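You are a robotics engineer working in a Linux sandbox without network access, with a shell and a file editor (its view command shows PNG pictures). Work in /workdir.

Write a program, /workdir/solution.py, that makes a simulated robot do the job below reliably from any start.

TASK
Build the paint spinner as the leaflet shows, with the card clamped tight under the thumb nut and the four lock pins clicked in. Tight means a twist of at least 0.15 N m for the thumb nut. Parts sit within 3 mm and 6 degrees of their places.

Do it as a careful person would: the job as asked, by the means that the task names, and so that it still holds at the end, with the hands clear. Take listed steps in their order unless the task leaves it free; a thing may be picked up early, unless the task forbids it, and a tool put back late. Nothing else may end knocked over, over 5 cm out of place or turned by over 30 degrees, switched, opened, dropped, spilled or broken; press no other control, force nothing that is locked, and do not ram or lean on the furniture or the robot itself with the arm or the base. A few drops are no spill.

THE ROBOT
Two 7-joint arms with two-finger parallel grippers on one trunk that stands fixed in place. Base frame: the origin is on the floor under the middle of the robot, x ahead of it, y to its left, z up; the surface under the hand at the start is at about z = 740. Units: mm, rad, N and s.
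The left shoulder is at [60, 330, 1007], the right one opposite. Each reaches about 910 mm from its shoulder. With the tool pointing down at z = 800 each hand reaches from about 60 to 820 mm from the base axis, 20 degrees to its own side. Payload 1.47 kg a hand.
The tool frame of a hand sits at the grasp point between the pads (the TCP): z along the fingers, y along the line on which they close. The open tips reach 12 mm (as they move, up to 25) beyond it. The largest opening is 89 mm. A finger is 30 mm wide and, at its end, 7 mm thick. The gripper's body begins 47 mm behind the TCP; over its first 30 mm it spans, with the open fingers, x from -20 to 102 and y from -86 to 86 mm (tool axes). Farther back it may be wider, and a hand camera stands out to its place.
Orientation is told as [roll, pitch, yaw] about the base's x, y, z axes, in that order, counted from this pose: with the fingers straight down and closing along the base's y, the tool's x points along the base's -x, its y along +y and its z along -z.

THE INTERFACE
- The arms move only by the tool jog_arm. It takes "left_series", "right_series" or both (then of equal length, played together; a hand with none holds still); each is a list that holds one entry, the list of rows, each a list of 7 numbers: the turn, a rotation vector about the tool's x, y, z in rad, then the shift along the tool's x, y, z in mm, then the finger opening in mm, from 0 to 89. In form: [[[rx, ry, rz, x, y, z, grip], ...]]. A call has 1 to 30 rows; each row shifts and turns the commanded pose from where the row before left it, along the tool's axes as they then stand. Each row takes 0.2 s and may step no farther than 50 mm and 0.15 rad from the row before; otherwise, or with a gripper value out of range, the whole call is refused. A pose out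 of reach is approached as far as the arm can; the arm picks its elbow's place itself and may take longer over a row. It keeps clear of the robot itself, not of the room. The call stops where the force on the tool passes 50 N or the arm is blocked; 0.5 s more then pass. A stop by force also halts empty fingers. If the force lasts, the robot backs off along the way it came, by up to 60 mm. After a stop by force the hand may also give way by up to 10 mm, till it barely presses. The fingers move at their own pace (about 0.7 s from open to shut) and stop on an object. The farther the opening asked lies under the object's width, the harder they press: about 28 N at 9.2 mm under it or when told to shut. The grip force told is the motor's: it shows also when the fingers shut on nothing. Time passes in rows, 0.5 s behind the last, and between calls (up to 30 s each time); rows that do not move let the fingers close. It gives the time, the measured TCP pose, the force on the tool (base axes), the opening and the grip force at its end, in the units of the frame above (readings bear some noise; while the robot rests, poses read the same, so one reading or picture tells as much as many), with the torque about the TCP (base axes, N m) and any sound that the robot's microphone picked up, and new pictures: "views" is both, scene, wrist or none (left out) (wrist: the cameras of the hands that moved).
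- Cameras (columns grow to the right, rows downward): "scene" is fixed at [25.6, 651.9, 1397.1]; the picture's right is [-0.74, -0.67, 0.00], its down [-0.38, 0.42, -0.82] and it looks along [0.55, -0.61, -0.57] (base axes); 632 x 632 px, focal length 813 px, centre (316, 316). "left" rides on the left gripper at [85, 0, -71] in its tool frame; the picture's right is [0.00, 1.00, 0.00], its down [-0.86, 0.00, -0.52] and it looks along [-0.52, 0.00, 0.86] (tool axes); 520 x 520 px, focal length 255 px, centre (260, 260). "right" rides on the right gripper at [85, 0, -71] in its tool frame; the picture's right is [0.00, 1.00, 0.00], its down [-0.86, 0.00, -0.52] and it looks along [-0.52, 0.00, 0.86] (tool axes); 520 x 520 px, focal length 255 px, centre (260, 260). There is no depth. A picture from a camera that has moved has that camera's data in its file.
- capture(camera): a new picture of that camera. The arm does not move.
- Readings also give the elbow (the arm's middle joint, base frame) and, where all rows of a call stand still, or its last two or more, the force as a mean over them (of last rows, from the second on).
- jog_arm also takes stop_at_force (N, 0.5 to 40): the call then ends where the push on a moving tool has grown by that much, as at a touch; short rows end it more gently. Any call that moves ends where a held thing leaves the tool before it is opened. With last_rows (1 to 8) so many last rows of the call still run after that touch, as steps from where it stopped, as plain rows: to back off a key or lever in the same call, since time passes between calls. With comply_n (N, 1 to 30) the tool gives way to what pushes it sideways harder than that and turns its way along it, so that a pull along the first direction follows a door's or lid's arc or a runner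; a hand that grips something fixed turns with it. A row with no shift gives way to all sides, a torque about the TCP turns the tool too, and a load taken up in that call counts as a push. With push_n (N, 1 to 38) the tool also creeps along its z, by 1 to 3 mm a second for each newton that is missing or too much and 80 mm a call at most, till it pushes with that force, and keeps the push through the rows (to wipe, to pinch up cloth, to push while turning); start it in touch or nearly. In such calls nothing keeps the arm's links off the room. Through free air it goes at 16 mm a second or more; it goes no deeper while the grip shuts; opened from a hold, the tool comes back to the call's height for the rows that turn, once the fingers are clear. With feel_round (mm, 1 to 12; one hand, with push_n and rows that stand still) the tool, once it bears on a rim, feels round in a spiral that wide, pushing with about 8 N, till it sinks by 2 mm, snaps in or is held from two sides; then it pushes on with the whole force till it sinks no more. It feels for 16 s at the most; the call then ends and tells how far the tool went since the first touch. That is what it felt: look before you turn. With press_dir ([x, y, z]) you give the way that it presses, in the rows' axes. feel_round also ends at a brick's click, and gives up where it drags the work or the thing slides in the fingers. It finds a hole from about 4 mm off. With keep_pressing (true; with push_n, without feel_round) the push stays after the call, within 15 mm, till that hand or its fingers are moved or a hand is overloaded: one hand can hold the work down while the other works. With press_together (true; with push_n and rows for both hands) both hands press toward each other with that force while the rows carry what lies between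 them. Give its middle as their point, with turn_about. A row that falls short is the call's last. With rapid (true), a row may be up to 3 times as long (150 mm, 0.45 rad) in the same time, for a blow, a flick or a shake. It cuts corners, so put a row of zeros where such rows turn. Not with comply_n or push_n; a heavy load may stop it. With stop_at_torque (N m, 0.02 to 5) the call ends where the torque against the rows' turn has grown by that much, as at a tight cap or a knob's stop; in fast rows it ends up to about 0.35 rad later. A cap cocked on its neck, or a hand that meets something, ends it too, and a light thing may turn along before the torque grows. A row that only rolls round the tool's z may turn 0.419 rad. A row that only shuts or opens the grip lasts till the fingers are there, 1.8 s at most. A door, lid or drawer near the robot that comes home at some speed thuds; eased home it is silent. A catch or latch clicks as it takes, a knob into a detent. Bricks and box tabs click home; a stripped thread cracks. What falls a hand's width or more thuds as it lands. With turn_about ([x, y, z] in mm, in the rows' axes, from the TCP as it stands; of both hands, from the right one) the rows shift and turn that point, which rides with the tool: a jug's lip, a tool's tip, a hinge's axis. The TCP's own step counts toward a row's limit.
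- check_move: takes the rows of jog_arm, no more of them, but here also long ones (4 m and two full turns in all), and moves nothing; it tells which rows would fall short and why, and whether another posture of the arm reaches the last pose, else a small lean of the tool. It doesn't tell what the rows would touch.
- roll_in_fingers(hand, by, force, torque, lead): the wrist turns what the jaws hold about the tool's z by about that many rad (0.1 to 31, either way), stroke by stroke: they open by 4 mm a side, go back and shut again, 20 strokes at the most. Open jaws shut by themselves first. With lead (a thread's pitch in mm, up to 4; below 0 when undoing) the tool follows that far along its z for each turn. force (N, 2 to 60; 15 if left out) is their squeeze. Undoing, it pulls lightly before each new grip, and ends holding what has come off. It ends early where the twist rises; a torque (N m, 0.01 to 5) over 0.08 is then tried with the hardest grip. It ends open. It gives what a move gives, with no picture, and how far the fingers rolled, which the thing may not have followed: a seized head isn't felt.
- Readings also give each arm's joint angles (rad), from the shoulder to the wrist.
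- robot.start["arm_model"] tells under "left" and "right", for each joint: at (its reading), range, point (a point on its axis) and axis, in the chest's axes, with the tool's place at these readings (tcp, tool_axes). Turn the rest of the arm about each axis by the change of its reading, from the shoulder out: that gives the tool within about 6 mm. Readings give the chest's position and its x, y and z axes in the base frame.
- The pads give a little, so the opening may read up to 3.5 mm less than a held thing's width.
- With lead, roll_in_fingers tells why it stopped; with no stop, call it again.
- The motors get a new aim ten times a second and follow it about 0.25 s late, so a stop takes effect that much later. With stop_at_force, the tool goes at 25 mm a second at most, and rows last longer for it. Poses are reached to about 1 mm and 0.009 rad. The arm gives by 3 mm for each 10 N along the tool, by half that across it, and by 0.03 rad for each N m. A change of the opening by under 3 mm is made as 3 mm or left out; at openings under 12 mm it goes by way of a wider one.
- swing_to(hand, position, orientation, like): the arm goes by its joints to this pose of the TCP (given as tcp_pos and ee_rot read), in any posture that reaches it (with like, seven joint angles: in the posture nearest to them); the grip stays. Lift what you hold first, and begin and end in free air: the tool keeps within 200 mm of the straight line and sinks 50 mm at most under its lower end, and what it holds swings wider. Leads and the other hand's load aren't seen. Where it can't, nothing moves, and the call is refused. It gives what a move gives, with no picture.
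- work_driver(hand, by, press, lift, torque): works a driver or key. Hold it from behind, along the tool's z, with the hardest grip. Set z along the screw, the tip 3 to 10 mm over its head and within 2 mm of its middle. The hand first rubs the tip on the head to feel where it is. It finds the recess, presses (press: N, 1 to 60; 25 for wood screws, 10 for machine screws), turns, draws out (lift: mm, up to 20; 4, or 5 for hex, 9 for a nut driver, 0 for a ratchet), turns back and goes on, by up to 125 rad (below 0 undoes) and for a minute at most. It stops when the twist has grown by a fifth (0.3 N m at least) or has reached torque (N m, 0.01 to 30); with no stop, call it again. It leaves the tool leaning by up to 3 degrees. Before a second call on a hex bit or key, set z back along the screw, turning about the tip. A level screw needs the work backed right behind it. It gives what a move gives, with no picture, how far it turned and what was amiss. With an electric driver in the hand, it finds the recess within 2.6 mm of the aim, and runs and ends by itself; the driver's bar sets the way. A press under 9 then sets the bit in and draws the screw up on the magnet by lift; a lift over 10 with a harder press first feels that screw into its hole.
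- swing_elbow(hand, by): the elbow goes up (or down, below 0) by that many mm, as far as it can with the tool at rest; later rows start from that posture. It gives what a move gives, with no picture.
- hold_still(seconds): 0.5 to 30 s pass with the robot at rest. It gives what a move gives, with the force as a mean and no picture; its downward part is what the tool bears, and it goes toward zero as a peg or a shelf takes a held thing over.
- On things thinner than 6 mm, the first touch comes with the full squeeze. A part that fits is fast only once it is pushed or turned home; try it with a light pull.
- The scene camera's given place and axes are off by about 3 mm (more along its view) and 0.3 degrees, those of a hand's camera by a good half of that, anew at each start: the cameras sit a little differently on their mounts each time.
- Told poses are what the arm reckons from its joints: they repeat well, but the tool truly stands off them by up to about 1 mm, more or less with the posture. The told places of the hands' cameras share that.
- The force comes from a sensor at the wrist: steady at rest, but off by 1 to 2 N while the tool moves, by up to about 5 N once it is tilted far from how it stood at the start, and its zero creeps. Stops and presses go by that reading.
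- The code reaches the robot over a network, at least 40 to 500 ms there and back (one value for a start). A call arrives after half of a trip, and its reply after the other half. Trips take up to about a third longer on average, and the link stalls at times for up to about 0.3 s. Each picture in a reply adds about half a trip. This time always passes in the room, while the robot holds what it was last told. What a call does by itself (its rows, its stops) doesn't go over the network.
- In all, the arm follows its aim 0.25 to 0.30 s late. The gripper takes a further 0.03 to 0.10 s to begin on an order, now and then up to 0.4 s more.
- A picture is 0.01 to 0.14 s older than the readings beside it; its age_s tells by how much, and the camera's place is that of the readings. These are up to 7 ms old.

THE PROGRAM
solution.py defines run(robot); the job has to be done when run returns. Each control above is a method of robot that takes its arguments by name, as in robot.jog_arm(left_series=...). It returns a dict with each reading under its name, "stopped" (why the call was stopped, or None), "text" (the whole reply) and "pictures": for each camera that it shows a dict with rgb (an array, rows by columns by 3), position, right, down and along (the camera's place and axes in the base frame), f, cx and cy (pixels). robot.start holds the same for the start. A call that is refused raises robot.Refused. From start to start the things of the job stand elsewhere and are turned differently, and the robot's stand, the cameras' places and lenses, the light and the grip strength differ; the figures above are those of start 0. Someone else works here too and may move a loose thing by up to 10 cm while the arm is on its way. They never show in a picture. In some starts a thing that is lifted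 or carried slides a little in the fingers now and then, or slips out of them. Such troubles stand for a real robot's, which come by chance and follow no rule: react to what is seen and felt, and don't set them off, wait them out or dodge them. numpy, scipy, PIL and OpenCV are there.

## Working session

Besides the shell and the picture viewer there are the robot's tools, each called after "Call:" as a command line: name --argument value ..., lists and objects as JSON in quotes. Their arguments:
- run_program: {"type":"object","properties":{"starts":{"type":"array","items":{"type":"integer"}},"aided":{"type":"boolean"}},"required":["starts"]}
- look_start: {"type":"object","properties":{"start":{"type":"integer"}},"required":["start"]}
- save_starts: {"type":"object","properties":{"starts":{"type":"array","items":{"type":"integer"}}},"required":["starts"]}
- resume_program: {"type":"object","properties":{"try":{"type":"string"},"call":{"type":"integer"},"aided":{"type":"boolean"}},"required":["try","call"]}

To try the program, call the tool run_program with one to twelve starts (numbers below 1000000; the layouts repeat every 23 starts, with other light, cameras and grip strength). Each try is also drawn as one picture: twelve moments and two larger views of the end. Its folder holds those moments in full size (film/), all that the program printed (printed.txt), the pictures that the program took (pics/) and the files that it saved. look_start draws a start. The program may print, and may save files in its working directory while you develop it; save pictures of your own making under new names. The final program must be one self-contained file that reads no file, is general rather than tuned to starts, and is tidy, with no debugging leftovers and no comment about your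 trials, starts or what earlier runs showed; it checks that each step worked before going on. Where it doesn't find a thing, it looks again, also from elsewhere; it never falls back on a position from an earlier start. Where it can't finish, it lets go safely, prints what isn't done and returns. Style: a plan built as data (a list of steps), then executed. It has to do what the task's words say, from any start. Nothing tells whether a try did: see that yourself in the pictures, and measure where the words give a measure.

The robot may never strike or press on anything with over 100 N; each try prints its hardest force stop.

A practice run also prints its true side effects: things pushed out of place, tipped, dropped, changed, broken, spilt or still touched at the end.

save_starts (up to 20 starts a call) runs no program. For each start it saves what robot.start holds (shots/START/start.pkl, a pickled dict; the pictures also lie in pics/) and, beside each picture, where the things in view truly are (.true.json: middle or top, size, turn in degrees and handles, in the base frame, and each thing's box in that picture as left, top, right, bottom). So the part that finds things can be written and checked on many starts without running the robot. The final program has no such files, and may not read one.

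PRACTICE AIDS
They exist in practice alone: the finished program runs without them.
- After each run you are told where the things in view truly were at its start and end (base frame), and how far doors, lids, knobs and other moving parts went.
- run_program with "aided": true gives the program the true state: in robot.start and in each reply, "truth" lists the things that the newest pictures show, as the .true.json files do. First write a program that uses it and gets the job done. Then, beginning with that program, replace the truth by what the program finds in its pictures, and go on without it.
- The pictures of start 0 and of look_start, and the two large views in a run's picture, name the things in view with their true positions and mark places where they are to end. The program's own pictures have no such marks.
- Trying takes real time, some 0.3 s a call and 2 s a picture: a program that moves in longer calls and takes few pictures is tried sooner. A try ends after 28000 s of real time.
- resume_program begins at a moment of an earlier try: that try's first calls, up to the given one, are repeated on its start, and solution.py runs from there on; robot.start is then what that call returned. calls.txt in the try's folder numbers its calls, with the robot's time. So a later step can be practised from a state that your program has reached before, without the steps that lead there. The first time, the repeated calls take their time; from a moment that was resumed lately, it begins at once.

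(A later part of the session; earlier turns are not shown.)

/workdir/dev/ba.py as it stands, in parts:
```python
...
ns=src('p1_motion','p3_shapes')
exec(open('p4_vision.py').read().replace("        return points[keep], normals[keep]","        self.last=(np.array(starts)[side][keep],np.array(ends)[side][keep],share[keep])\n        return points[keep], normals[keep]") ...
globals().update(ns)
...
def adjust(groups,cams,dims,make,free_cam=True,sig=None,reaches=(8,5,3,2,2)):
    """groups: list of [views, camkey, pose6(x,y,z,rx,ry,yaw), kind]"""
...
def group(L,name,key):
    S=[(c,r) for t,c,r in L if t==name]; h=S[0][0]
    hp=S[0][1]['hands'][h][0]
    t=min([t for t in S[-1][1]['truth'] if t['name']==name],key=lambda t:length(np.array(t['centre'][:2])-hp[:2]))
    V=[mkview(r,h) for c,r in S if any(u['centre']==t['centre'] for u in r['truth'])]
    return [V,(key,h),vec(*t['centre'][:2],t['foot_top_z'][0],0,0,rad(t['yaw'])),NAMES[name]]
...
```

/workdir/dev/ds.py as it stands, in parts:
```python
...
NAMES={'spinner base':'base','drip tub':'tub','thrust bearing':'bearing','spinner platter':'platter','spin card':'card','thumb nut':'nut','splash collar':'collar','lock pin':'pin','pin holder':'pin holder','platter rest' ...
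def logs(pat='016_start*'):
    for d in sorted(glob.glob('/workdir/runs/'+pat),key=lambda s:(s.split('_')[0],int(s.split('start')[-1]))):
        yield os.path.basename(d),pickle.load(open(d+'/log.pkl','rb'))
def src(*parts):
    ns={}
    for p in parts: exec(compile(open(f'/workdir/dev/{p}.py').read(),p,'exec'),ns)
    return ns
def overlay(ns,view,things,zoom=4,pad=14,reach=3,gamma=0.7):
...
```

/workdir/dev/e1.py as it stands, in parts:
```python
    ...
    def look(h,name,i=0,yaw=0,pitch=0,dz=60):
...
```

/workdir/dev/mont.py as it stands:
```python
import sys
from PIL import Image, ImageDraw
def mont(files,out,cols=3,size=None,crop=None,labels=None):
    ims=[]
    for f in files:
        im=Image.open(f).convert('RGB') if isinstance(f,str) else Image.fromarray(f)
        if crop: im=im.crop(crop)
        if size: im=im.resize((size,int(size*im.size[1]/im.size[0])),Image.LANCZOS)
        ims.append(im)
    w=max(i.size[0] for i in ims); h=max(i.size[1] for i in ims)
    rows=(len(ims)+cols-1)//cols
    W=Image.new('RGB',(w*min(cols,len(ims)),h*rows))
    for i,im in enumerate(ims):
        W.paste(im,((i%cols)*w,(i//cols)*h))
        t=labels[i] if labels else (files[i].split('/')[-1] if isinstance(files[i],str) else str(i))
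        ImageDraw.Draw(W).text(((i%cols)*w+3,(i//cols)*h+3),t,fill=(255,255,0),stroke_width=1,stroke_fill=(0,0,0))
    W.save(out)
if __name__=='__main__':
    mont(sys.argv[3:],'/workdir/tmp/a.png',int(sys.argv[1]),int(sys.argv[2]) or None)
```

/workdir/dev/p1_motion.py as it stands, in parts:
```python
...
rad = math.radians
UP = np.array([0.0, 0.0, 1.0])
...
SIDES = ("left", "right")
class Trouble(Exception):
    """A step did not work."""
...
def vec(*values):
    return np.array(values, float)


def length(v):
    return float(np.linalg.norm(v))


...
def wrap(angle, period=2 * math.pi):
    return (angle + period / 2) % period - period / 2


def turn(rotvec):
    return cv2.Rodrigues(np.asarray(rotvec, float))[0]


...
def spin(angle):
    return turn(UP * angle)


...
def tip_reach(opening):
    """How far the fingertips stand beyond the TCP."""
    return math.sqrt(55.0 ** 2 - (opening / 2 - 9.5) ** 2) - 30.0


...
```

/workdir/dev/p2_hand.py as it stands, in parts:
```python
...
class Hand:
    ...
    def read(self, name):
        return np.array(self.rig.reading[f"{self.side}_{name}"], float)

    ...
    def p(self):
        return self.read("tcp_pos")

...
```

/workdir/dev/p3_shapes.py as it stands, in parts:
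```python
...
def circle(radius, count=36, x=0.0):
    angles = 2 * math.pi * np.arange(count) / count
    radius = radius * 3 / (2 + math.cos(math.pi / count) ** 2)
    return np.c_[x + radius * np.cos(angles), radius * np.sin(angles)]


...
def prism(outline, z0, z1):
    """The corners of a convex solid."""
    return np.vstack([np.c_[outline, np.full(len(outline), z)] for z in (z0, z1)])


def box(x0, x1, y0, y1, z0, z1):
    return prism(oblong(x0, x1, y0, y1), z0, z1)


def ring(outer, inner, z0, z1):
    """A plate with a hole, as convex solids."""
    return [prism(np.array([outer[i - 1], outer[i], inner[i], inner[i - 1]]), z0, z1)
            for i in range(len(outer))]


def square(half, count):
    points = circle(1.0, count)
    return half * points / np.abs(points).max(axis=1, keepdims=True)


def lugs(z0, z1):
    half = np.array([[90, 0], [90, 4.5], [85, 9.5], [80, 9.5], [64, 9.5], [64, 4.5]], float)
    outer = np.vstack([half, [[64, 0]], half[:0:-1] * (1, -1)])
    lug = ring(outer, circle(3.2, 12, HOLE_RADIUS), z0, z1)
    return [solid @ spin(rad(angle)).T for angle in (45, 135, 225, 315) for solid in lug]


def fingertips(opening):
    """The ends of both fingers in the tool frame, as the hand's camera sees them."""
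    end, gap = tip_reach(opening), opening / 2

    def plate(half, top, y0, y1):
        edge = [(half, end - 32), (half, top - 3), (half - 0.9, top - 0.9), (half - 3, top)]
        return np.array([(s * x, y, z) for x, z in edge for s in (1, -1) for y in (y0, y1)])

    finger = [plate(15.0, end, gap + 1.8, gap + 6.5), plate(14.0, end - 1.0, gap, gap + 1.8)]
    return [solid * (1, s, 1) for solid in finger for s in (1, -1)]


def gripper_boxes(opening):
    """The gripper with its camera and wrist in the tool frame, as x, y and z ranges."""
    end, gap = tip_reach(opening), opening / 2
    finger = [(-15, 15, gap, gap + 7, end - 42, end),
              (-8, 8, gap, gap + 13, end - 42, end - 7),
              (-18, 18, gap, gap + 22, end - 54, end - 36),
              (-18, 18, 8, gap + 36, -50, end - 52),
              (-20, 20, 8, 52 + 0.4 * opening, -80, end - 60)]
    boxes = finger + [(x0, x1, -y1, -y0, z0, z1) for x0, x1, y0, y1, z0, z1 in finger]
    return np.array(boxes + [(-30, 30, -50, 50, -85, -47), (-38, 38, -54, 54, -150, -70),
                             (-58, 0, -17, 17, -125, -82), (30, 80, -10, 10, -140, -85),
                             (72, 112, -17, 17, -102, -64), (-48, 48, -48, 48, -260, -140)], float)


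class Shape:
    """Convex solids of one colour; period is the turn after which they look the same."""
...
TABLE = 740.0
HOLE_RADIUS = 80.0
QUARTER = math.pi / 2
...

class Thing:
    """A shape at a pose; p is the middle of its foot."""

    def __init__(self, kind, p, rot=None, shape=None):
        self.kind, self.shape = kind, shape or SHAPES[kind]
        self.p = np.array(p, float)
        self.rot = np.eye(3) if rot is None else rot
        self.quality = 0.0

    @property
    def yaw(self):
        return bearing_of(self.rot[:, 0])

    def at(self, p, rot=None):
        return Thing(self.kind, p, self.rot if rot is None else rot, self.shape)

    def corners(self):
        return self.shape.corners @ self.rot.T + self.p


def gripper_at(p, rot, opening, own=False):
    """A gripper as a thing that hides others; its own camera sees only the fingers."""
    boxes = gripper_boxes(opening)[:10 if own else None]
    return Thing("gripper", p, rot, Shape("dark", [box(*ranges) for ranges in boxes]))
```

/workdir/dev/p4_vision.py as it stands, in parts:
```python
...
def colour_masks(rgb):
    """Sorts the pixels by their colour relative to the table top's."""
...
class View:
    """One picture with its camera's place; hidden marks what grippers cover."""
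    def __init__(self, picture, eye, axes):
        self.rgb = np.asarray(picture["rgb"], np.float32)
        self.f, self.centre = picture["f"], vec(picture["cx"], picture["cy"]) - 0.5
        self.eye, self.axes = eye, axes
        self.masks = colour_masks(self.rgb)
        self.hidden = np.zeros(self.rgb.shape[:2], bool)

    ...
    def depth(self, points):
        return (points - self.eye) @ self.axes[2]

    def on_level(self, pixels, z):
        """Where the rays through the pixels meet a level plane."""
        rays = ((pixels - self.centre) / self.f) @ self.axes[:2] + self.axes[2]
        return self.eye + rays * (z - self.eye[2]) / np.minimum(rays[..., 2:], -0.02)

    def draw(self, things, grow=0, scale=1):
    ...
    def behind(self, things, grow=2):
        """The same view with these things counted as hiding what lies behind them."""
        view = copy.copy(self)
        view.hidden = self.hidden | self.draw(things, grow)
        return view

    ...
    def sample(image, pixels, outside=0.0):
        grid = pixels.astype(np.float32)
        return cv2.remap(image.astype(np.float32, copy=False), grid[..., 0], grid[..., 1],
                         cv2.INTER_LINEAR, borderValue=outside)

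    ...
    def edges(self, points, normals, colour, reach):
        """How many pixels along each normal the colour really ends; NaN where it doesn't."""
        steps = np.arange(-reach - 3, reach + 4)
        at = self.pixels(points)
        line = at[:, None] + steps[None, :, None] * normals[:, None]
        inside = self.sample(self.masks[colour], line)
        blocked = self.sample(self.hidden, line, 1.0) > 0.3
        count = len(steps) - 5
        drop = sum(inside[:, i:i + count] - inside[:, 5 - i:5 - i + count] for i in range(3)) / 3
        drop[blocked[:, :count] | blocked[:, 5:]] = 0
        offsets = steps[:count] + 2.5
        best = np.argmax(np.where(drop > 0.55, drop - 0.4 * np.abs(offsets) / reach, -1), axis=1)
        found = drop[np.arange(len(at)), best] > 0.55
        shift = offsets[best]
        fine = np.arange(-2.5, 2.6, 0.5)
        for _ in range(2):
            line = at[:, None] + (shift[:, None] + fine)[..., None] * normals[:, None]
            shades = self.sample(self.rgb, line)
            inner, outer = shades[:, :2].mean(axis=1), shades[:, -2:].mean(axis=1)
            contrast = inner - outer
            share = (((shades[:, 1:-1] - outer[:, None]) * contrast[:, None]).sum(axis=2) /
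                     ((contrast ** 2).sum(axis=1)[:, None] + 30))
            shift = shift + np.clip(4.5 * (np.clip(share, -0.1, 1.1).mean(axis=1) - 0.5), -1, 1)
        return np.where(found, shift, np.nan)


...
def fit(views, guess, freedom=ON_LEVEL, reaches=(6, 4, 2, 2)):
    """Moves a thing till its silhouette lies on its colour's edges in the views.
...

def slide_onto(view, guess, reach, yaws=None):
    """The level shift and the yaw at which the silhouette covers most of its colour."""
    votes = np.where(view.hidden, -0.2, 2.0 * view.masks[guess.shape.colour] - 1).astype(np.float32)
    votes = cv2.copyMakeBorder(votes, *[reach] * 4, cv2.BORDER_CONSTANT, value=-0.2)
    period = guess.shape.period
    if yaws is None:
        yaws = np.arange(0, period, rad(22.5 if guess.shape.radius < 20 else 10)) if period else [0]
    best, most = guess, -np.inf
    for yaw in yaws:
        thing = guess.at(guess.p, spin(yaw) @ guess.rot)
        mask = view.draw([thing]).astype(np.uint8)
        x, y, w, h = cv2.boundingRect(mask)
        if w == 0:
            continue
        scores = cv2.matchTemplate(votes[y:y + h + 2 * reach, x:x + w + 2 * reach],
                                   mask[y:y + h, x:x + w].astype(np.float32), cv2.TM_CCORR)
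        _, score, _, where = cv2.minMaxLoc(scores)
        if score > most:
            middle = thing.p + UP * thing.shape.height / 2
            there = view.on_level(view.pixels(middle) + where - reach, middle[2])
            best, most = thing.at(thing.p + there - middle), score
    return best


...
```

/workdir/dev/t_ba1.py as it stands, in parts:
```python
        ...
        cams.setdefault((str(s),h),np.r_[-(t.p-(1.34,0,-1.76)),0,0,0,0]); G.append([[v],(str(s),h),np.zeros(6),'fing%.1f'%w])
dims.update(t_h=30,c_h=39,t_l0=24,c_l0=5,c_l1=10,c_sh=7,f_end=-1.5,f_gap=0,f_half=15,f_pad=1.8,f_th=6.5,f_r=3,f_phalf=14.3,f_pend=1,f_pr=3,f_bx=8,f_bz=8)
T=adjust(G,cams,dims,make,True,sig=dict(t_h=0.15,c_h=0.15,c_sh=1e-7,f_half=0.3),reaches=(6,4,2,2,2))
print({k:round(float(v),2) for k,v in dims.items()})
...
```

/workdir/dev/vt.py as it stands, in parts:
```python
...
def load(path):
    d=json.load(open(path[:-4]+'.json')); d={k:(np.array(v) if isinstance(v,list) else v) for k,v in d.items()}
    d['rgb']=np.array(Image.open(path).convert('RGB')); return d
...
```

```bash
cd /workdir/dev && sed -i "s/f_half=0.3)/f_half=0.1,f_gap=0.1,f_pad=0.1,f_phalf=0.2,f_r=0.3,f_pr=0.3,f_pend=0.2,f_bx=0.3,f_bz=0.5,f_th=0.2)/; s/f_end=-1.5/f_end=-1.2/; s/f_phalf=14.3/f_phalf=14.8/; s/f_bx=8/f_bx=8.5/" t_ba1.py && python3 t_ba1.py
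```

```text
n 25593 mad 0.248 out 0.111
{'tip': 91.23, 'w': 10.95, 'ch': 6.13, 'ch2': 5.58, 'hrt': 3.31, 'hrc': 3.17, 'R': 80.79, 't_ro': 66.04, 't_h': 29.78, 't_l0': 23.7, 'sq': 19.13, 't_f': 4.77, 'c_ro': 66.24, 'c_ri': 62.67, 'c_l0': 6.17, 'c_l1': 9.3, 'c_h': 38.55, 'c_si': 59.66, 'c_sh': 7.0, 'f_end': -1.1, 'f_gap': 0.18, 'f_half': 15.21, 'f_pad': 1.79, 'f_th': 7.12, 'f_r': 2.46, 'f_phalf': 14.7, 'f_pend': 0.91, 'f_pr': 2.86, 'f_bx': 8.59, 'f_bz': 9.74}
('2', 'left') 5 [ 4.52 -1.97 -1.84  0.35  3.17  0.86  0.  ] [-0.28 -0.29  0.56  0.59 -0.68  0.12]
('2', 'right') 5 [-0.71 -1.73  1.56  1.48 -0.16  0.31  0.  ] [-0.36 -0.18  0.22 -0.06 -1.26 -0.46]
('3', 'left') 5 [-0.14 -0.83 -3.51 -2.16  2.01  0.9   0.  ] [ 0.55 -1.37 -0.17  0.04 -0.61  0.29]
('3', 'right') 5 [ 1.54 -1.37 -2.17  0.78 -0.92  0.15  0.  ] [ 0.01  0.21  0.22  0.11 -1.68  0.21]
('5', 'left') 5 [-1.21 -0.12  0.82  0.32 -3.11 -0.34  0.  ] [ 0.34  0.43  0.04  0.95 -0.16  0.2 ]
('5', 'right') 5 [ 3.66 -1.13 -3.68  0.08 -0.57 -0.03  0.  ] [-0.51 -1.29 -0.62 -0.74  0.22 -0.15]
('7', 'left') 5 [-0.05 -1.16 -0.38 -1.33 -1.21  0.55  0.  ] [ 1.01 -0.25  0.51 -1.34 -1.3   0.43]
('7', 'right') 5 [ 1.77 -0.14  0.76  2.18  3.29 -0.18  0.  ] [ 0.51 -0.18  0.46  0.01 -1.37 -0.5 ]
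[-0.13 -0.22  0.38  0.02  0.09  0.1   0.  ] [1.59 0.83 1.95 0.67 0.91 0.41 0.  ]
```

View /workdir/tmp/a.png

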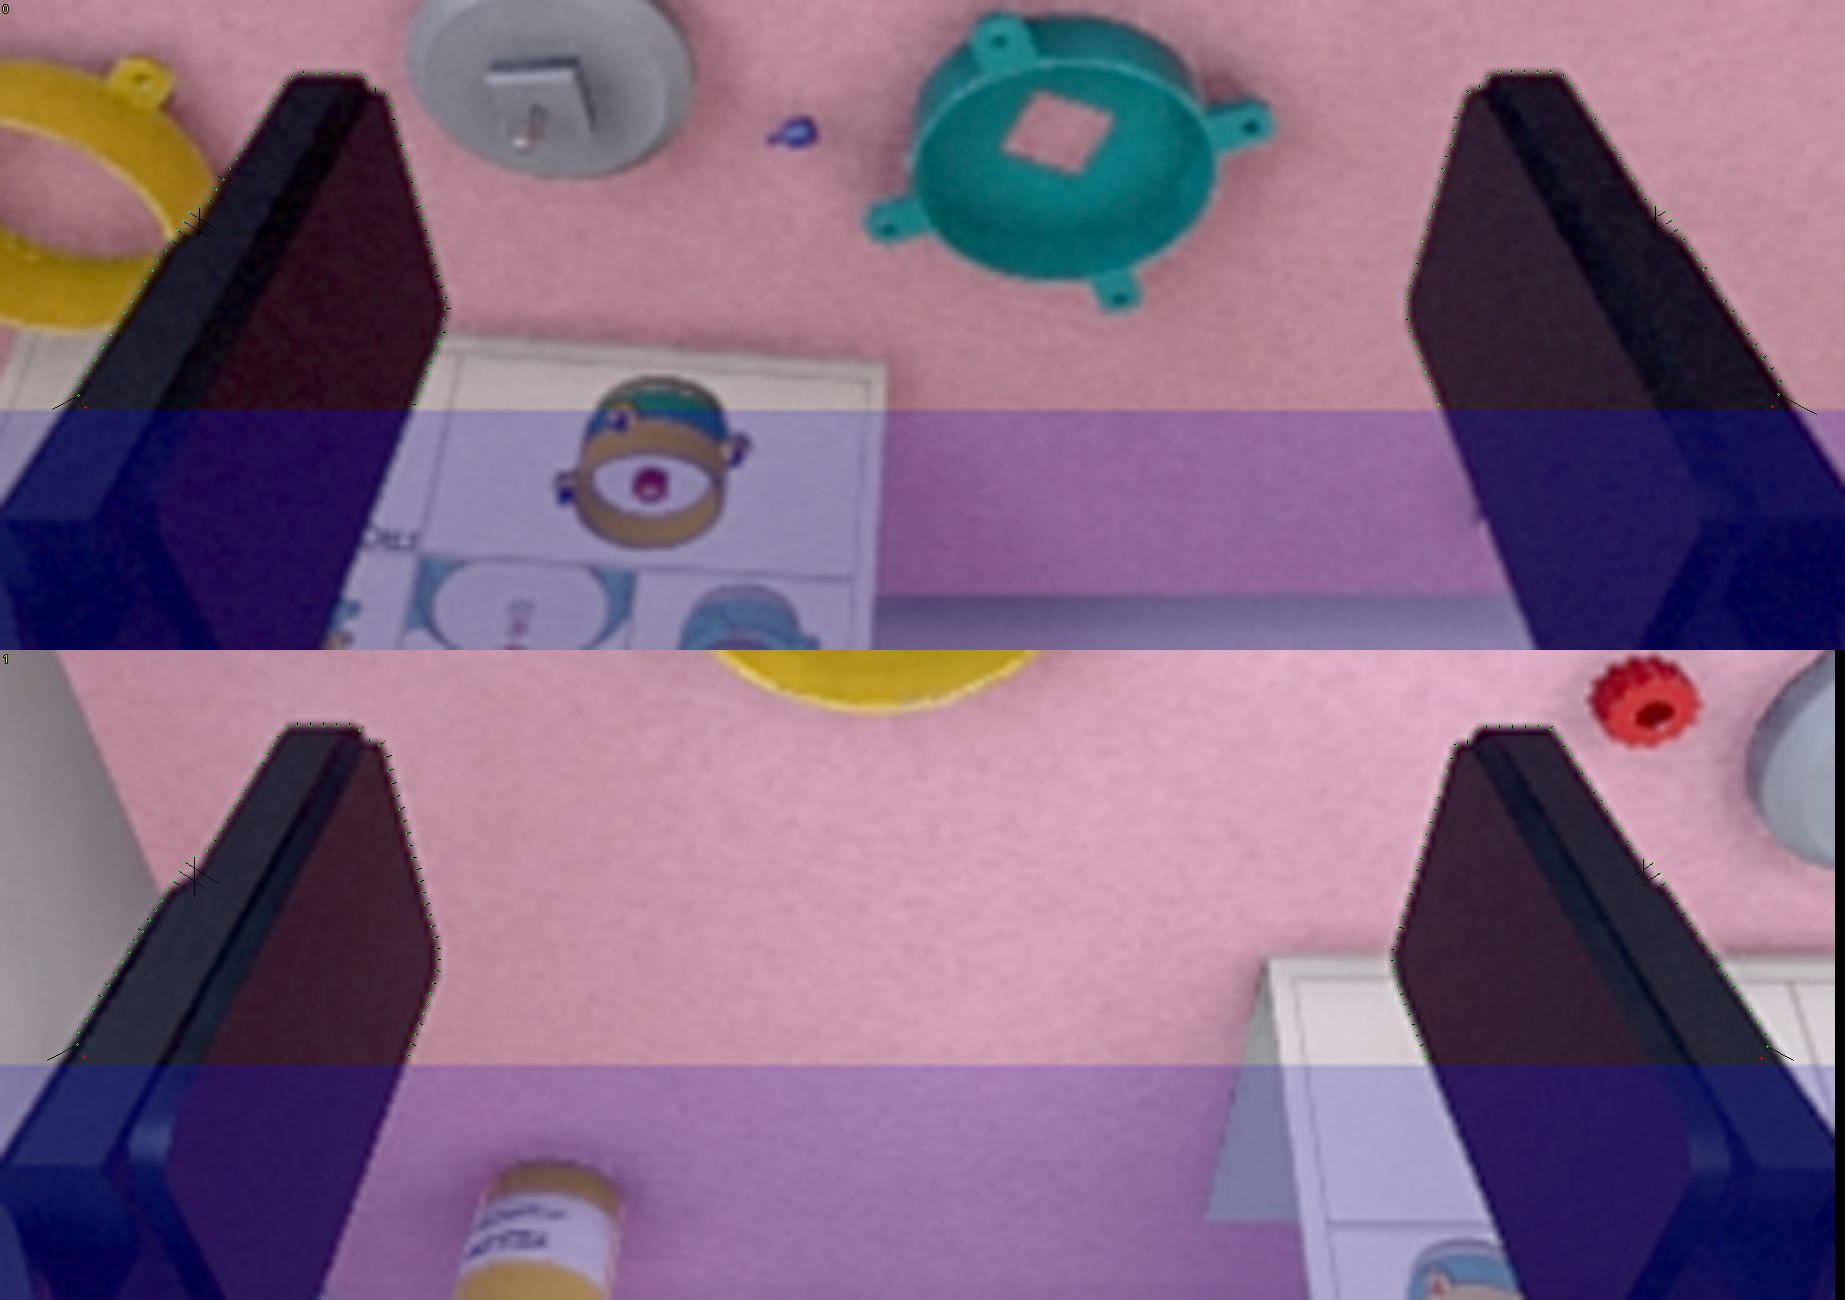

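```bash
cd /workdir/dev && cat > t_ba2.py <<'EOF'
from ba import *
cams,_=pickle.load(open('../tmp/ba2.pkl','rb'))
L=dict(logs('017_start5'))['017_start5']
LY=turn(vec(0,QUARTER,0)).T
def mk(k,d):
    if k=='base': return Shape('pale',[np.vstack([prism(circle(d['r']),0,d['h1']),prism(circle(d['r2']),10,22)])])
    if k=='bearing': return Shape('pale',[prism(circle(d['r'],24),0,d['h'])])
    if k=='platter': return Shape('black',[prism(circle(d['r']),d['z0'],d['z1'])])
    if k=='card': return Shape('white',ring(circle(d['r']),circle(d['ri']),0,1.2))
    if k=='nut': return Shape('red',[prism(circle(d['r'],24),0,d['h'])])
    if k=='platter rest': return Shape('wood',[prism(circle(d['r']),0,d['h'])])
    if k=='pin holder': return Shape('wood',[box(-d['a'],d['a'],-d['b'],d['b'],0,d['h'])],math.pi)
    if k=='pin': return Shape('blue',[s@LY+7*UP for s in (prism(circle(d['r'],16),-11,d['m']),np.vstack([prism(circle(d['rs'],12),0,d['c']),prism(circle(d['rt'],12),9,d['e'])]))],2*math.pi)
D={'spinner base':dict(r=60,h1=10,r2=50),'thrust bearing':dict(r=12,h=10),'spinner platter':dict(r=50,z0=12,z1=16),'spin card':dict(r=50.8,ri=6.5),'thumb nut':dict(r=15.3,h=15),'platter rest':dict(r=35,h=8),'pin holder':dict(a=72.5,b=20,h=16),'lock pin':dict(r=7,m=1,rs=2.7,rt=2,c=9,e=11)}
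out=[]
for n,d in D.items():
    g=group(L,n,'5'); t0=g[2].copy(); c={g[1]:cams[g[1]]}
    T=adjust([g],c,d,mk,False,reaches=(6,4,3,2,2)); print(n,{k:round(float(v),2) for k,v in d.items()},(g[2]-t0)*(1,1,1,1000,1000,57))
    out+=[overlay(ns,v,T,330) for v in g[0]]
mont(out,'/workdir/tmp/a.png',6)
EOF
python3 t_ba2.py
```

```text
n 620 mad 0.344 out 0.14
spinner base {'r': 59.54, 'h1': 13.2, 'r2': 50.0} [-0.03 -1.28  0.37  0.37  0.3   0.16]
n 105 mad 0.281 out 0.133
thrust bearing {'r': 11.53, 'h': 10.39} [-0.26  0.27  0.03 -0.01  0.01  0.4 ]
n 561 mad 0.255 out 0.012
spinner platter {'r': 49.58, 'z0': 14.77, 'z1': 16.6} [-0.34  0.21  0.21  0.02 -0.17  1.12]
n 816 mad 0.37 out 0.169
spin card {'r': 51.6, 'ri': 6.25} [-0.29 -0.11  0.19  0.03  0.27  4.69]
n 224 mad 0.696 out 0.326
thumb nut {'r': 15.82, 'h': 13.87} [ 0.3  -1.01  0.14  0.01  0.    4.16]
n 463 mad 0.186 out 0.043
platter rest {'r': 34.59, 'h': 8.23} [ 0.07  0.2  -0.15  0.13  0.03  0.11]
n 449 mad 0.302 out 0.238
pin holder {'a': 72.26, 'b': 19.3, 'h': 16.34} [-0.06 -1.15  0.3  -0.34  0.09 -0.31]
n 145 mad 0.217 out 0.048
lock pin {'r': 6.45, 'm': 0.3, 'rs': 2.36, 'rt': 1.8, 'c': 8.89, 'e': 10.25} [-0.81 -0.44  0.2   0.01 -0.    0.08]
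```

View /workdir/tmp/a.png

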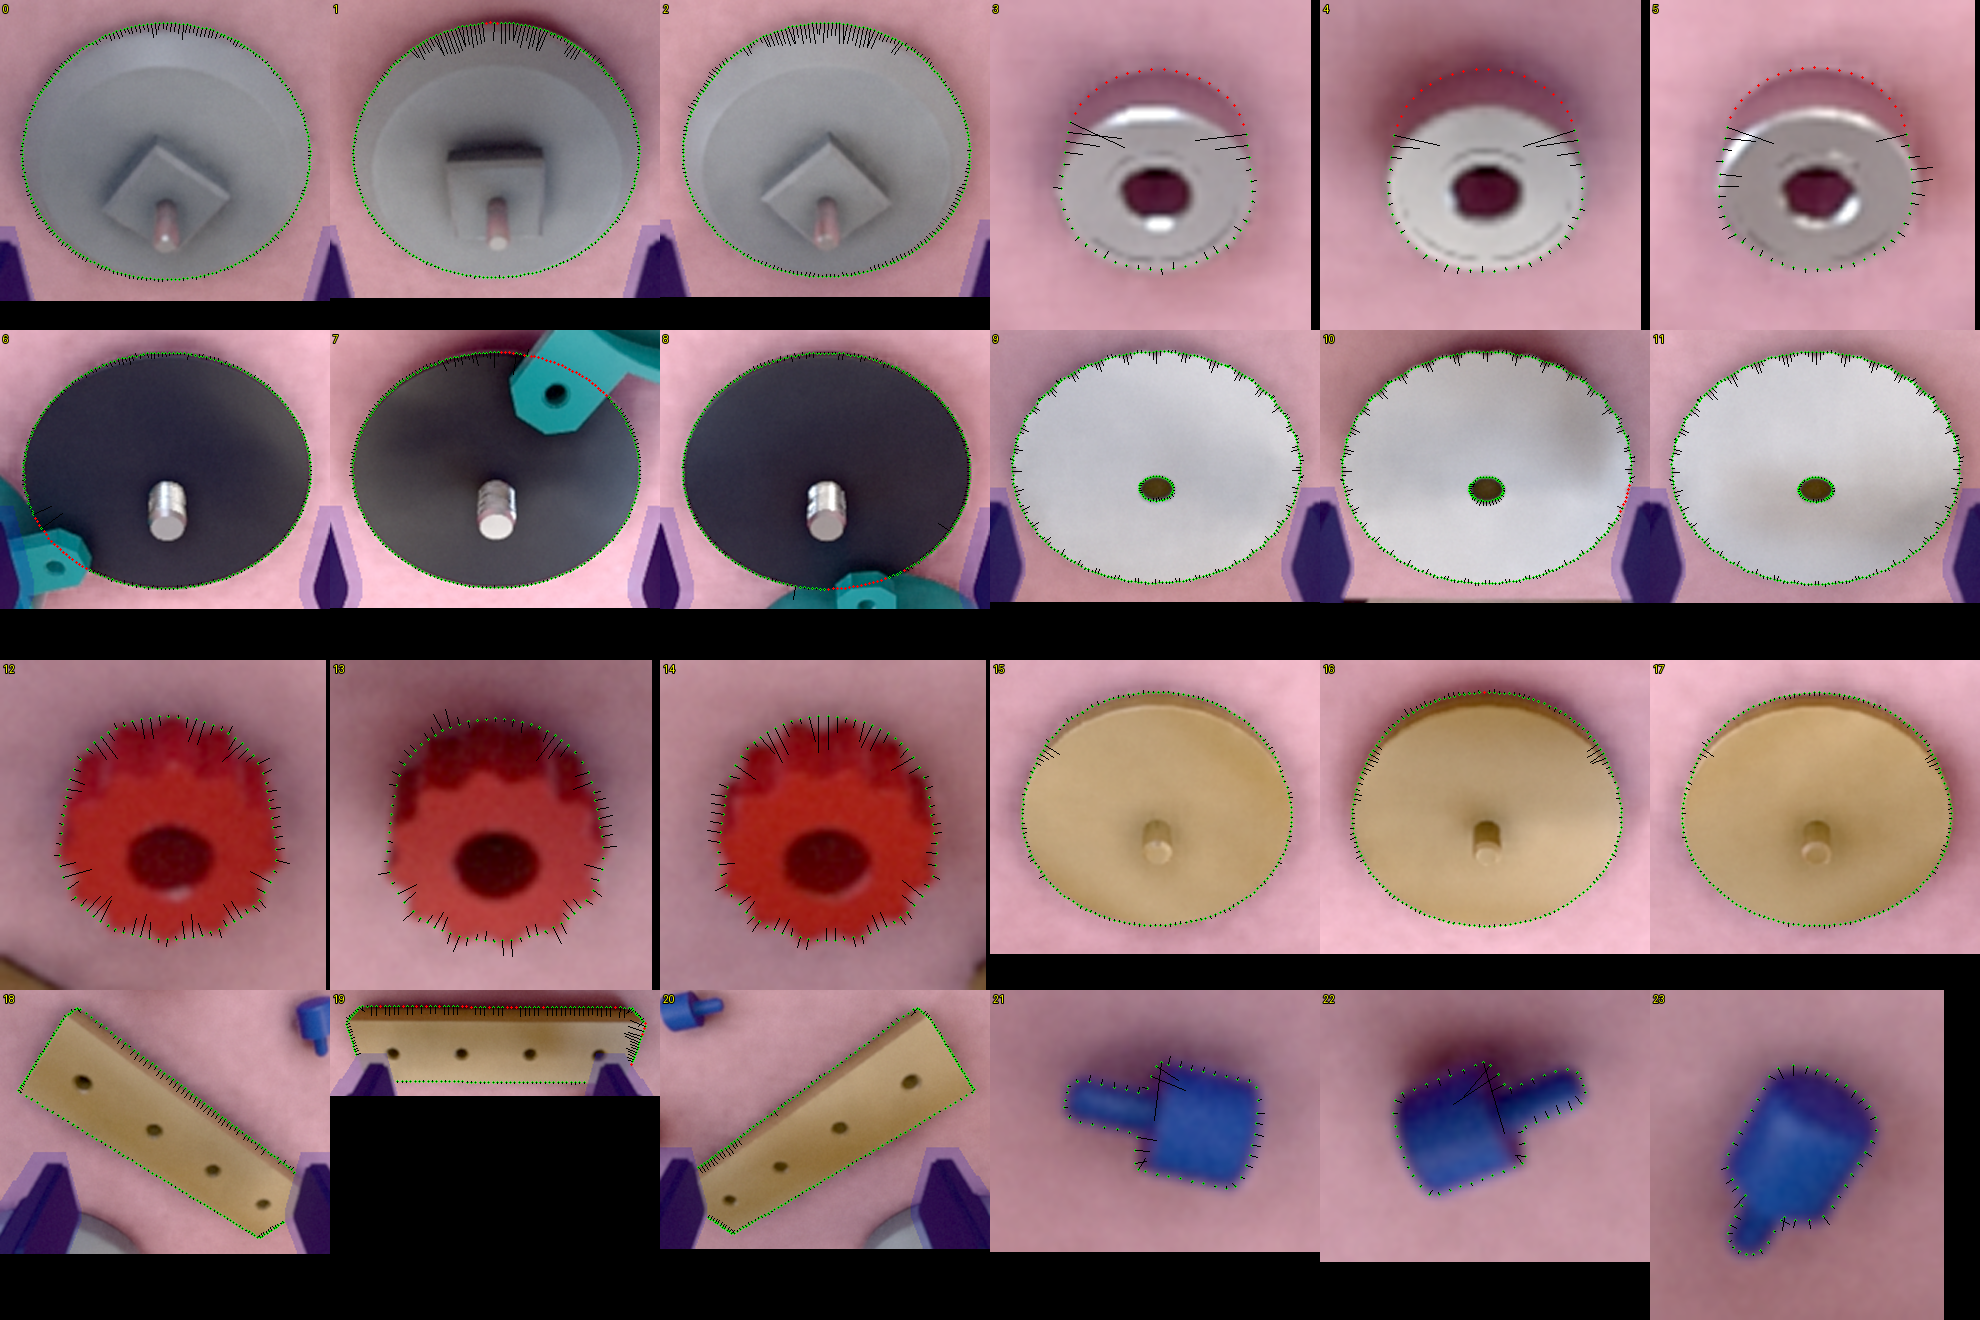

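```bash
cd /workdir/dev && python3 - <<'EOF'
s=open('p4_vision.py').read()
s=s.replace("shades = self.sample(self.rgb, line)","shades = self.sample(self.light, line)")
s=s.replace("        self.masks = colour_masks(self.rgb)\n","        self.light = 255 * (self.rgb / 255) ** 2.2\n        self.masks = colour_masks(self.rgb)\n")
s=s.replace("[:, None] + 30))","[:, None] + 3))")
open('p4_vision.py','w').write(s)
s=open('t_ba2.py').read()
s=s.replace("[np.vstack([prism(circle(d['r']),0,d['h1']),prism(circle(d['r2']),10,22)])]","[np.vstack([prism(circle(d['r']),d['h1'],d['h1']),prism(circle(d['r2']),22,22)])]")
s=s.replace("[prism(circle(d['r'],24),0,d['h'])])\n    if k=='platter'","ring(circle(d['r'],24),circle(d['ri'],24),d['h']-0.5,d['h']))\n    if k=='platter'").replace("dict(r=12,h=10)","dict(r=12,h=10,ri=4.5)")
open('t_ba2.py','w').write(s)
EOF
sed -i 's/f_end=-1.2/f_end=-0.8/' t_ba1.py; python3 t_ba1.py; python3 t_ba2.py
```

```text
n 25628 mad 0.249 out 0.119
{'tip': 91.36, 'w': 11.03, 'ch': 6.12, 'ch2': 5.6, 'hrt': 3.4, 'hrc': 3.37, 'R': 80.78, 't_ro': 66.15, 't_h': 29.92, 't_l0': 23.22, 'sq': 18.83, 't_f': 4.85, 'c_ro': 66.24, 'c_ri': 62.83, 'c_l0': 7.1, 'c_l1': 9.24, 'c_h': 38.83, 'c_si': 59.36, 'c_sh': 7.0, 'f_end': -0.81, 'f_gap': 0.13, 'f_half': 15.23, 'f_pad': 1.8, 'f_th': 7.24, 'f_r': 2.46, 'f_phalf': 14.78, 'f_pend': 0.95, 'f_pr': 2.9, 'f_bx': 8.76, 'f_bz': 9.49}
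('2', 'left') 5 [ 4.37 -1.95 -1.73  0.37  4.03  0.91  0.  ] [-0.35 -0.35  0.64  0.57 -0.43  0.11]
('2', 'right') 5 [-0.69 -1.75  1.72  1.46 -0.26  0.28  0.  ] [-0.47 -0.2   0.22 -0.53 -0.9  -0.46]
('3', 'left') 5 [-0.26 -0.86 -3.41 -2.4   2.77  0.9   0.  ] [ 0.46 -1.4  -0.06 -0.13 -0.56  0.27]
('3', 'right') 5 [ 1.5  -1.36 -2.01  0.72 -0.72  0.24  0.  ] [-0.06  0.25  0.18  0.31 -1.38  0.23]
('5', 'left') 5 [-1.28 -0.11  1.01  0.45 -3.31 -0.31  0.  ] [ 0.33  0.31  0.06  0.69 -0.34  0.25]
('5', 'right') 5 [ 3.61 -1.16 -3.73 -0.07 -0.52 -0.17  0.  ] [-0.67 -1.32 -0.33 -1.51  0.28 -0.16]
('7', 'left') 5 [-0.16 -1.17 -0.33 -1.42 -0.27  0.58  0.  ] [ 0.91 -0.26  0.61 -1.   -1.26  0.43]
('7', 'right') 5 [ 1.73 -0.17  0.86  2.04  3.57 -0.15  0.  ] [ 0.44 -0.18  0.47  0.14 -0.97 -0.51]
[-0.14 -0.23  0.56  0.01  0.16  0.11  0.  ] [1.58 0.83 1.97 0.68 1.03 0.41 0.  ]
n 646 mad 0.322 out 0.149
spinner base {'r': 59.71, 'h1': 13.27, 'r2': 50.54} [-0.36 -1.34  0.24  0.45 -0.38 -0.75]
n 216 mad 0.354 out 0.028
thrust bearing {'r': 11.77, 'h': 10.03, 'ri': 4.41} [-0.32  0.27  0.   -0.03 -0.03 -0.19]
n 563 mad 0.365 out 0.018
spinner platter {'r': 49.6, 'z0': 14.47, 'z1': 16.6} [-0.37  0.15  0.19  0.08 -0.09  0.23]
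n 817 mad 0.397 out 0.174
spin card {'r': 51.44, 'ri': 6.6} [-0.31 -0.13  0.32  0.1   0.2   4.13]
n 229 mad 0.702 out 0.349
thumb nut {'r': 16.1, 'h': 14.2} [ 0.31 -1.07  0.1   0.02  0.01 -2.42]
n 467 mad 0.258 out 0.075
platter rest {'r': 34.67, 'h': 8.29} [ 0.08  0.2  -0.23  0.1  -0.04  0.18]
n 440 mad 0.33 out 0.282
pin holder {'a': 72.03, 'b': 18.09, 'h': 17.8} [-0.   -1.16  0.46 -0.33 -0.04 -0.35]
n 148 mad 0.191 out 0.061
lock pin {'r': 6.76, 'm': 0.4, 'rs': 2.62, 'rt': 2.03, 'c': 9.0, 'e': 10.65} [-0.84 -0.31  0.32  0.01 -0.    0.19]
```

```bash
cd /workdir/dev && python3 - <<'EOF'
s=open('p4_vision.py').read()
s=s.replace("shades = self.sample(self.light, line)","shades = self.sample(self.rgb, line)")
s=s.replace("        self.light = 255 * (self.rgb / 255) ** 2.2\n","")
s=s.replace("[:, None] + 3))","[:, None] + 30))")
s=s[:s.index("def slide_onto")]
s+='''def slide_onto(view, guess, reach):
    """The level shift and the yaw at which the silhouette covers most of its colour."""
    own, table = view.masks[guess.shape.colour], view.masks["table"]
    votes = np.where(view.hidden, -0.1, 1.25 * own - 0.75 * table - 0.25).astype(np.float32)
    votes = cv2.copyMakeBorder(votes, *[reach] * 4, cv2.BORDER_CONSTANT, value=-0.1)
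    period = guess.shape.period
    best, most = guess, -np.inf
    for yaw in np.arange(0, period, rad(20 if guess.shape.radius < 20 else 10)) if period else [0]:
        thing = guess.at(guess.p, spin(yaw))
        mask = view.draw([thing]).astype(np.uint8)
        x, y, w, h = cv2.boundingRect(mask)
        if w == 0:
            continue
        scores = cv2.matchTemplate(votes[y:y + h + 2 * reach, x:x + w + 2 * reach],
                                   mask[y:y + h, x:x + w].astype(np.float32), cv2.TM_CCORR)
        _, score, _, where = cv2.minMaxLoc(scores)
        if score > most:
            middle = thing.p + UP * thing.shape.height / 2
            there = view.on_level(view.pixels(middle) + where - reach, middle[2])
            best, most = thing.at(thing.p + there - middle), score
    return best


def shown(view, thing):
    """Which part of the thing's silhouette has its colour; none if the table shows through it."""
    mask = cv2.erode(view.draw([thing]).astype(np.uint8), np.ones((2, 2), np.uint8)) > 0
    seen = mask & ~view.hidden
    if (seen & view.masks["table"]).sum() >= 0.3 * seen.sum():
        return 0.0
    pixels = view.pixels(thing.corners())
    framed = np.mean(((pixels > 0) & (pixels < len(mask))).all(axis=1))
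    return framed * (seen & view.masks[thing.shape.colour]).sum() / mask.sum()


def search(view, kind, level, where, others=()):
    """The things of a kind that stand at that level, best first; where(points) says where to look."""
    shape = SHAPES[kind]
    middle = level + shape.height / 2
    free = view.masks[shape.colour] & ~view.hidden & ~view.draw(others, grow=1)
    free = cv2.morphologyEx(free.astype(np.uint8), cv2.MORPH_OPEN, np.ones((3, 3), np.uint8))
    found = []
    for _ in range(10):
        count, labels, stats, centres = cv2.connectedComponentsWithStats(free)
        places = view.on_level(centres, middle)
        sizes = stats[:, cv2.CC_STAT_AREA] * where(places)
        blob = 1 + int(np.argmax(np.r_[sizes[1:], 0.5]))
        if blob == count:
            break
        guess = Thing(kind, vec(*places[blob, :2], level))
        drawn = view.draw([guess]).sum()
        if 0.08 * drawn < sizes[blob] < 8 * drawn:
            reach = int(4 + 0.8 * shape.radius * view.f / view.depth(guess.p))
            if shape.radius > 20:
                guess = slide_onto(view, guess, reach)
            thing = fit([view], slide_onto(view, guess, min(reach, 20)), reaches=(4, 3, 2, 2))
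            part = shown(view, thing)
            if thing.quality > 0.4 and part > 0.3 and where(thing.p):
                thing.quality *= part
                found.append(thing)
                before = free.sum()
                free[view.draw([thing], grow=2)] = 0
                if free.sum() < before - 0.2 * sizes[blob]:
                    continue
        free[labels == blob] = 0
    return sorted(found, key=lambda thing: -thing.quality)


def table_extent(views):
    """The least and the greatest x and y of the table top, as far as the views show it."""
    xs, ys = np.arange(150.0, 1150, 5), np.arange(-900.0, 900, 5)
    grid = np.dstack([*np.meshgrid(xs, ys), np.full((len(ys), len(xs)), TABLE)])
    seen, pink = np.zeros((2, *grid.shape[:2]))
    for view in views:
        pixels = view.pixels(grid)
        clear = (view.sample(view.hidden, pixels, 1.0) < 0.1) & (view.depth(grid) > 50)
        seen += clear
        pink += clear * view.sample(view.masks["table"], pixels)
    top = cv2.morphologyEx((pink > 0.6 * seen).astype(np.uint8), cv2.MORPH_OPEN, np.ones((5, 5)))
    along, across = xs[top.sum(axis=0) > 70], ys[top.sum(axis=1) > 40]
    if not len(along) or not len(across):
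        raise Trouble("the table is not to be seen")
    return vec(along[0], across[0]), vec(along[-1], across[-1])


def find_leaflet(views, where):
    """The leaflet, from the front edge of the largest pale patch on the table."""
    best = None
    for view in views:
        rows, columns = np.indices(view.hidden.shape)
        places = view.on_level(np.dstack([columns, rows]), TABLE)
        pale = (view.masks["pale"] & ~view.hidden & where(places)).astype(np.uint8)
        pale = cv2.morphologyEx(pale, cv2.MORPH_CLOSE, np.ones((3, 3), np.uint8))
        count, labels = cv2.connectedComponents(cv2.erode(pale, np.ones((5, 5), np.uint8)))
        for patch in (places[labels == label] for label in range(1, count)):
            front = patch[patch[:, 0] < patch[:, 0].min() + 45]
            if np.ptp(front[:, 1]) < 150:
                continue
            for y in (front[:, 1].min() + 210, front[:, 1].max() - 210):
                thing = fit(views, Thing("leaflet", vec(front[:, 0].min() + 100, y, TABLE)),
                            (60, 60, 0, 0, 0, 0.1), (24, 16, 8, 4, 3))
                if best is None or thing.quality > best.quality:
                    best = thing
    return best if best and best.quality > 0.15 else None
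'''
open('p4_vision.py','w').write(s)
s=open('p3_shapes.py').read()
a=s.index("def lugs"); b=s.index("def gripper_boxes")
s=s[:a]+'''def lugs(z0, z1):
    half = np.array([[91.3, 0], [91.3, 4.9], [85.7, 11], [81, 11], [64, 11], [64, 4.9]], float)
    outer = np.vstack([half, [[64, 0]], half[:0:-1] * (1, -1)])
    lug = ring(outer, circle(3.25, 12, HOLE_RADIUS), z0, z1)
    return [solid @ spin(rad(angle)).T for angle in (45, 135, 225, 315) for solid in lug]


def fingertips(opening):
    """The ends of both fingers in the tool frame, as the hand's camera sees them."""
    end, gap = tip_reach(opening) - 1.1, opening / 2 + 0.2

    def plate(half, top, corner, y0, y1):
        edge = [(half, end - 26), (half, top - corner), (half - 0.3 * corner, top - 0.3 * corner),
                (half - corner, top)]
        return np.array([(s * x, y, z) for x, z in edge for s in (1, -1) for y in (y0, y1)])

    finger = [plate(15.2, end, 2.5, gap + 1.8, gap + 7.1), plate(14.7, end - 0.9, 2.9, gap, gap + 1.8),
              box(-8, 8.6, gap + 3, gap + 13, end - 26, end - 9.7)]
    return [solid * (1, s, 1) for solid in finger for s in (1, -1)]


'''+s[b:]
a=s.index("HOLE_RADIUS = "); b=s.index("class Thing")
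s=s[:a]+'''HOLE_RADIUS = 80.9
QUARTER = math.pi / 2
PIN = [prism(circle(6.55, 16), -10.7, 0.6),
       np.vstack([prism(circle(2.45, 12), 0.6, 9.2), prism(circle(1.8, 12), 9.2, 10.6)])]
SHAPES = {
    "leaflet": Shape("pale", [np.vstack([box(-96, -94, -210, 210, 0, 1),
                                         box(38, 40, -210, 210, 264, 265)])], 2 * math.pi),
    "tub": Shape("teal", ring(circle(66.05, 48), circle(63, 48), 0, 30) + lugs(24, 30) +
                 ring(circle(65, 24), square(19, 24), 0, 4.5), QUARTER),
    "collar": Shape("yellow", ring(circle(66.2, 48), circle(62.8, 48), 5.5, 38.7) + lugs(5.5, 9.3) +
                    ring(circle(63, 48), circle(59.6, 48), 0, 7), QUARTER),
    "card": Shape("white", ring(circle(51.5), circle(6.3), 0, 1.2)),
    "base": Shape("pale", [np.vstack([prism(circle(59.6), 13, 13.2), prism(circle(50.3), 14, 22)]),
                           prism(circle(18, 12), 22, 34)]),
    "platter": Shape("black", [prism(circle(49.6), 14.6, 16.6)]),
    "pin holder": Shape("wood", [box(-72.3, 72.3, -19.5, 19.5, 0, 16)], math.pi),
    "platter rest": Shape("wood", [prism(circle(34.6), 0, 8.2), prism(circle(3, 8), 8, 18)]),
    "card rest": Shape("wood", [box(-24, 24, -30, 30, 0, 18)], math.pi),
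    "nut": Shape("red", [prism(circle(15.8, 24), 0.5, 14.5)]),
    "pin": Shape("blue", [solid @ turn(vec(0, QUARTER, 0)).T + 7 * UP for solid in PIN], 2 * math.pi),
    "bearing": Shape("pale", ring(circle(11.7, 24), circle(4.3, 24), 9.5, 10)),
}


'''+s[b:]
open('p3_shapes.py','w').write(s)
EOF
cat > t_sur.py <<'EOF'
from ds import *
import time
ns=src('p1_motion','p3_shapes','p4_vision'); globals().update(ns)
from mont import mont
MOUNT=vec(85.1,0,-71.4); a=math.asin(0.5172); CAM=np.array([[0,1,0],[-math.cos(a),0,-math.sin(a)],[-math.sin(a),0,math.cos(a)]])
def mkview(r,h,off):
    c=r['pictures'][h]; A=np.array([c['right'],c['down'],c['along']]); R=A.T@CAM; p=np.array(c['position'])-R@MOUNT
    v=View(c,p+R@(MOUNT+off),A); v.hidden[435:]=True; return v.behind([gripper_at(p,R,r['hands'][h][2],True)],3)
bad=[]
for name,L in logs():
    t0=time.time(); off={}
    for h in SIDES:
        V=[View(r['pictures'][h],MOUNT,CAM) for t,c,r in L[:4] if c==h]
        for v in V: v.hidden[372:]=True
        f=fit(V,Thing('f',vec(0,0,0),shape=Shape('dark',fingertips(88.8))),(2,2,2,0,0,0),(12,6,3,2)); off[h]=-f.p
    V=[mkview(r,c,off[c]) for t,c,r in L[:4]]
    lo,hi=table_extent(V); where=lambda p:((p[...,:2]>lo)&(p[...,:2]<hi)).all(-1)
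    lf=find_leaflet(V,where); TR=[t for _,_,r in L[:4] for t in r['truth']]
    tl=[t for t in TR if t['name']=='spinner leaflet'][0]
    print(name,lo,hi,'leaflet',lf and (lf.p[:2]-tl['centre'][:2],round(math.degrees(lf.yaw)-tl['yaw']-90,1),round(lf.quality,2)))
    others=[lf]; msg=''
    for kind in ('tub','collar','card','base','platter','pin holder','platter rest','nut','pin','bearing'):
        tr={tuple(t['centre']):t for t in TR if NAMES.get(t['name'])==kind}; got={k:[] for k in tr}; new=[]
        for v in V:
            for th in search(v,kind,TABLE+18*(kind=='card'),where,others):
                k=min(tr,key=lambda k:length(th.p[:2]-k[:2])); e=length(th.p[:2]-k[:2])
                dy=math.degrees(wrap(th.yaw-rad(tr[k]['yaw']),th.shape.period)) if th.shape.period else 0
                if e<8 and abs(dy)<12: got[k].append((round(th.quality,2),round(e,1))); new.append(th)
                else: msg+=f'  FALSE {kind} {th.p[:2]} q{th.quality:.2f} e{e:.0f} dy{dy:.0f}\n'; bad.append(overlay(ns,v,[th],250))
        others+=new
        for k in got:
            if not got[k]: msg+=f'  MISS {kind} {k}\n'
            elif max(got[k])[0]<0.5 or max(got[k])[1]>3: msg+=f'  weak {kind} {[tuple(map(float,g)) for g in got[k]]}\n'
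    print(msg,end=''); 
    for tag,c,r in L[4:]:
        kind=NAMES[tag]; v=mkview(r,c,off[c]); hp=r['hands'][c][0]
        t=min([t for t in r['truth'] if t['name']==tag] or [dict(centre=[0,0,0],yaw=0)],key=lambda t:length(hp[:2]-t['centre'][:2]))
        F=search(v,kind,TABLE+18*(kind=='card'),lambda p:where(p)&(np.linalg.norm(p[...,:2]-hp[:2],axis=-1)<150),[o for o in others if o.kind!=kind])
        th=min(F,key=lambda th:length(th.p[:2]-t['centre'][:2]),default=None)
        if th is None or length(th.p[:2]-t['centre'][:2])>2.2 or th.quality<0.45: 
            print('  close',kind,th and (th.p[:2]-t['centre'][:2],round(th.quality,2))); bad.append(overlay(ns,v,[th or Thing(kind,[*t['centre'][:2],740],spin(rad(t['yaw'])))],250))
print('time',time.time()-t0)
if bad: mont(bad[:42],'/workdir/tmp/a.png',7)
EOF
python3 t_sur.py
```

```text
016_start0 [ 380. -620.] [1050.  595.] leaflet (array([ 2.  , -1.32]), 0.3, 0.55)
  FALSE card [698.39 -19.52] q0.34 e246 dy0
  FALSE card [698.38 -19.53] q0.33 e246 dy0
  FALSE pin holder [505.73 -16.48] q0.45 e34 dy-0
  weak bearing [(0.99, 3.2), (0.93, 1.3), (0.91, 2.4)]
016_start1 [ 380. -615.] [1050.  545.] leaflet (array([ 3.91, -0.35]), -0.2, 0.63)
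  close platter (array([-8.37, 31.04]), np.float64(0.93))
  close nut None
016_start2 [ 380. -610.] [1060.  595.] leaflet (array([ 1.15, -0.78]), -0.1, 0.77)
  weak platter [(0.47, 1.6), (0.14, 2.6)]
  FALSE pin holder [505.79 -18.25] q0.48 e32 dy-0
  weak platter rest [(0.25, 1.4), (0.24, 6.9), (0.36, 1.2)]
016_start3 [ 330. -600.] [1025.  620.] leaflet (array([ 0.96, -0.62]), -0.1, 0.77)
  close base (array([-1.05, -2.19]), np.float64(0.73))
  close tub (array([-0.82, -2.44]), np.float64(0.61))
016_start4 [ 430. -610.] [1045.  610.] leaflet (array([ 0.94, -2.55]), -0.6, 0.7)
  FALSE pin holder [590.89 194.99] q0.18 e198 dy-43
  weak bearing [(0.38, 3.0)]
016_start5 [ 330. -620.] [1025.  595.] leaflet (array([ 1.33, -0.26]), -0.6, 0.76)
  FALSE card [606.39 -46.77] q0.22 e283 dy0
016_start6 [ 380. -615.] [1050.  600.] leaflet (array([0.88, 1.98]), 0.4, 0.51)
  FALSE pin holder [503.43 -13.63] q0.46 e36 dy0
  weak platter rest [(0.62, 2.0), (0.77, 3.1), (0.37, 2.5)]
  close nut None
016_start7 [ 330. -550.] [1010.  620.] leaflet (array([ 1.89, -0.78]), 0.6, 0.55)
  FALSE platter rest [ 931.76 -423.05] q0.15 e845 dy0
016_start8 [ 430. -595.] [1045.  610.] leaflet (array([3.02, 0.77]), 0.7, 0.63)
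  FALSE card [656.92  24.26] q0.34 e210 dy0
  FALSE card [656.92  24.26] q0.34 e210 dy0
  FALSE pin [516.5   27.84] q0.88 e1 dy89
  FALSE pin [517.73  28.45] q0.80 e1 dy91
  MISS pin (517.0, 28.0, 747.0)
016_start9 [ 330. -620.] [1030.  595.] leaflet (array([1.9 , 0.41]), 0.0, 0.78)
  FALSE platter [443.22 113.95] q0.40 e12 dy0
  weak platter [(0.41, 4.1), (0.47, 6.3)]
  weak pin holder [(0.46, 1.9), (0.82, 3.1), (0.35, 6.4)]
  MISS platter rest (446.0, 102.0, 749.0)
  close platter None
  close nut (array([ 0.29, -0.71]), np.float64(0.36))
016_start10 [ 380. -610.] [1045.  615.] leaflet (array([1.64, 0.36]), 0.2, 0.67)
  FALSE pin holder [476.86 200.64] q0.15 e203 dy43
016_start11 [ 380. -595.] [1045.  615.] leaflet (array([ 1.66, -1.92]), -0.3, 0.67)
  FALSE card [636.23  20.56] q0.31 e224 dy0
  FALSE card [636.23  20.56] q0.31 e225 dy0
  weak platter rest [(0.49, 1.7), (0.42, 4.0)]
time 1.523512363433838
```

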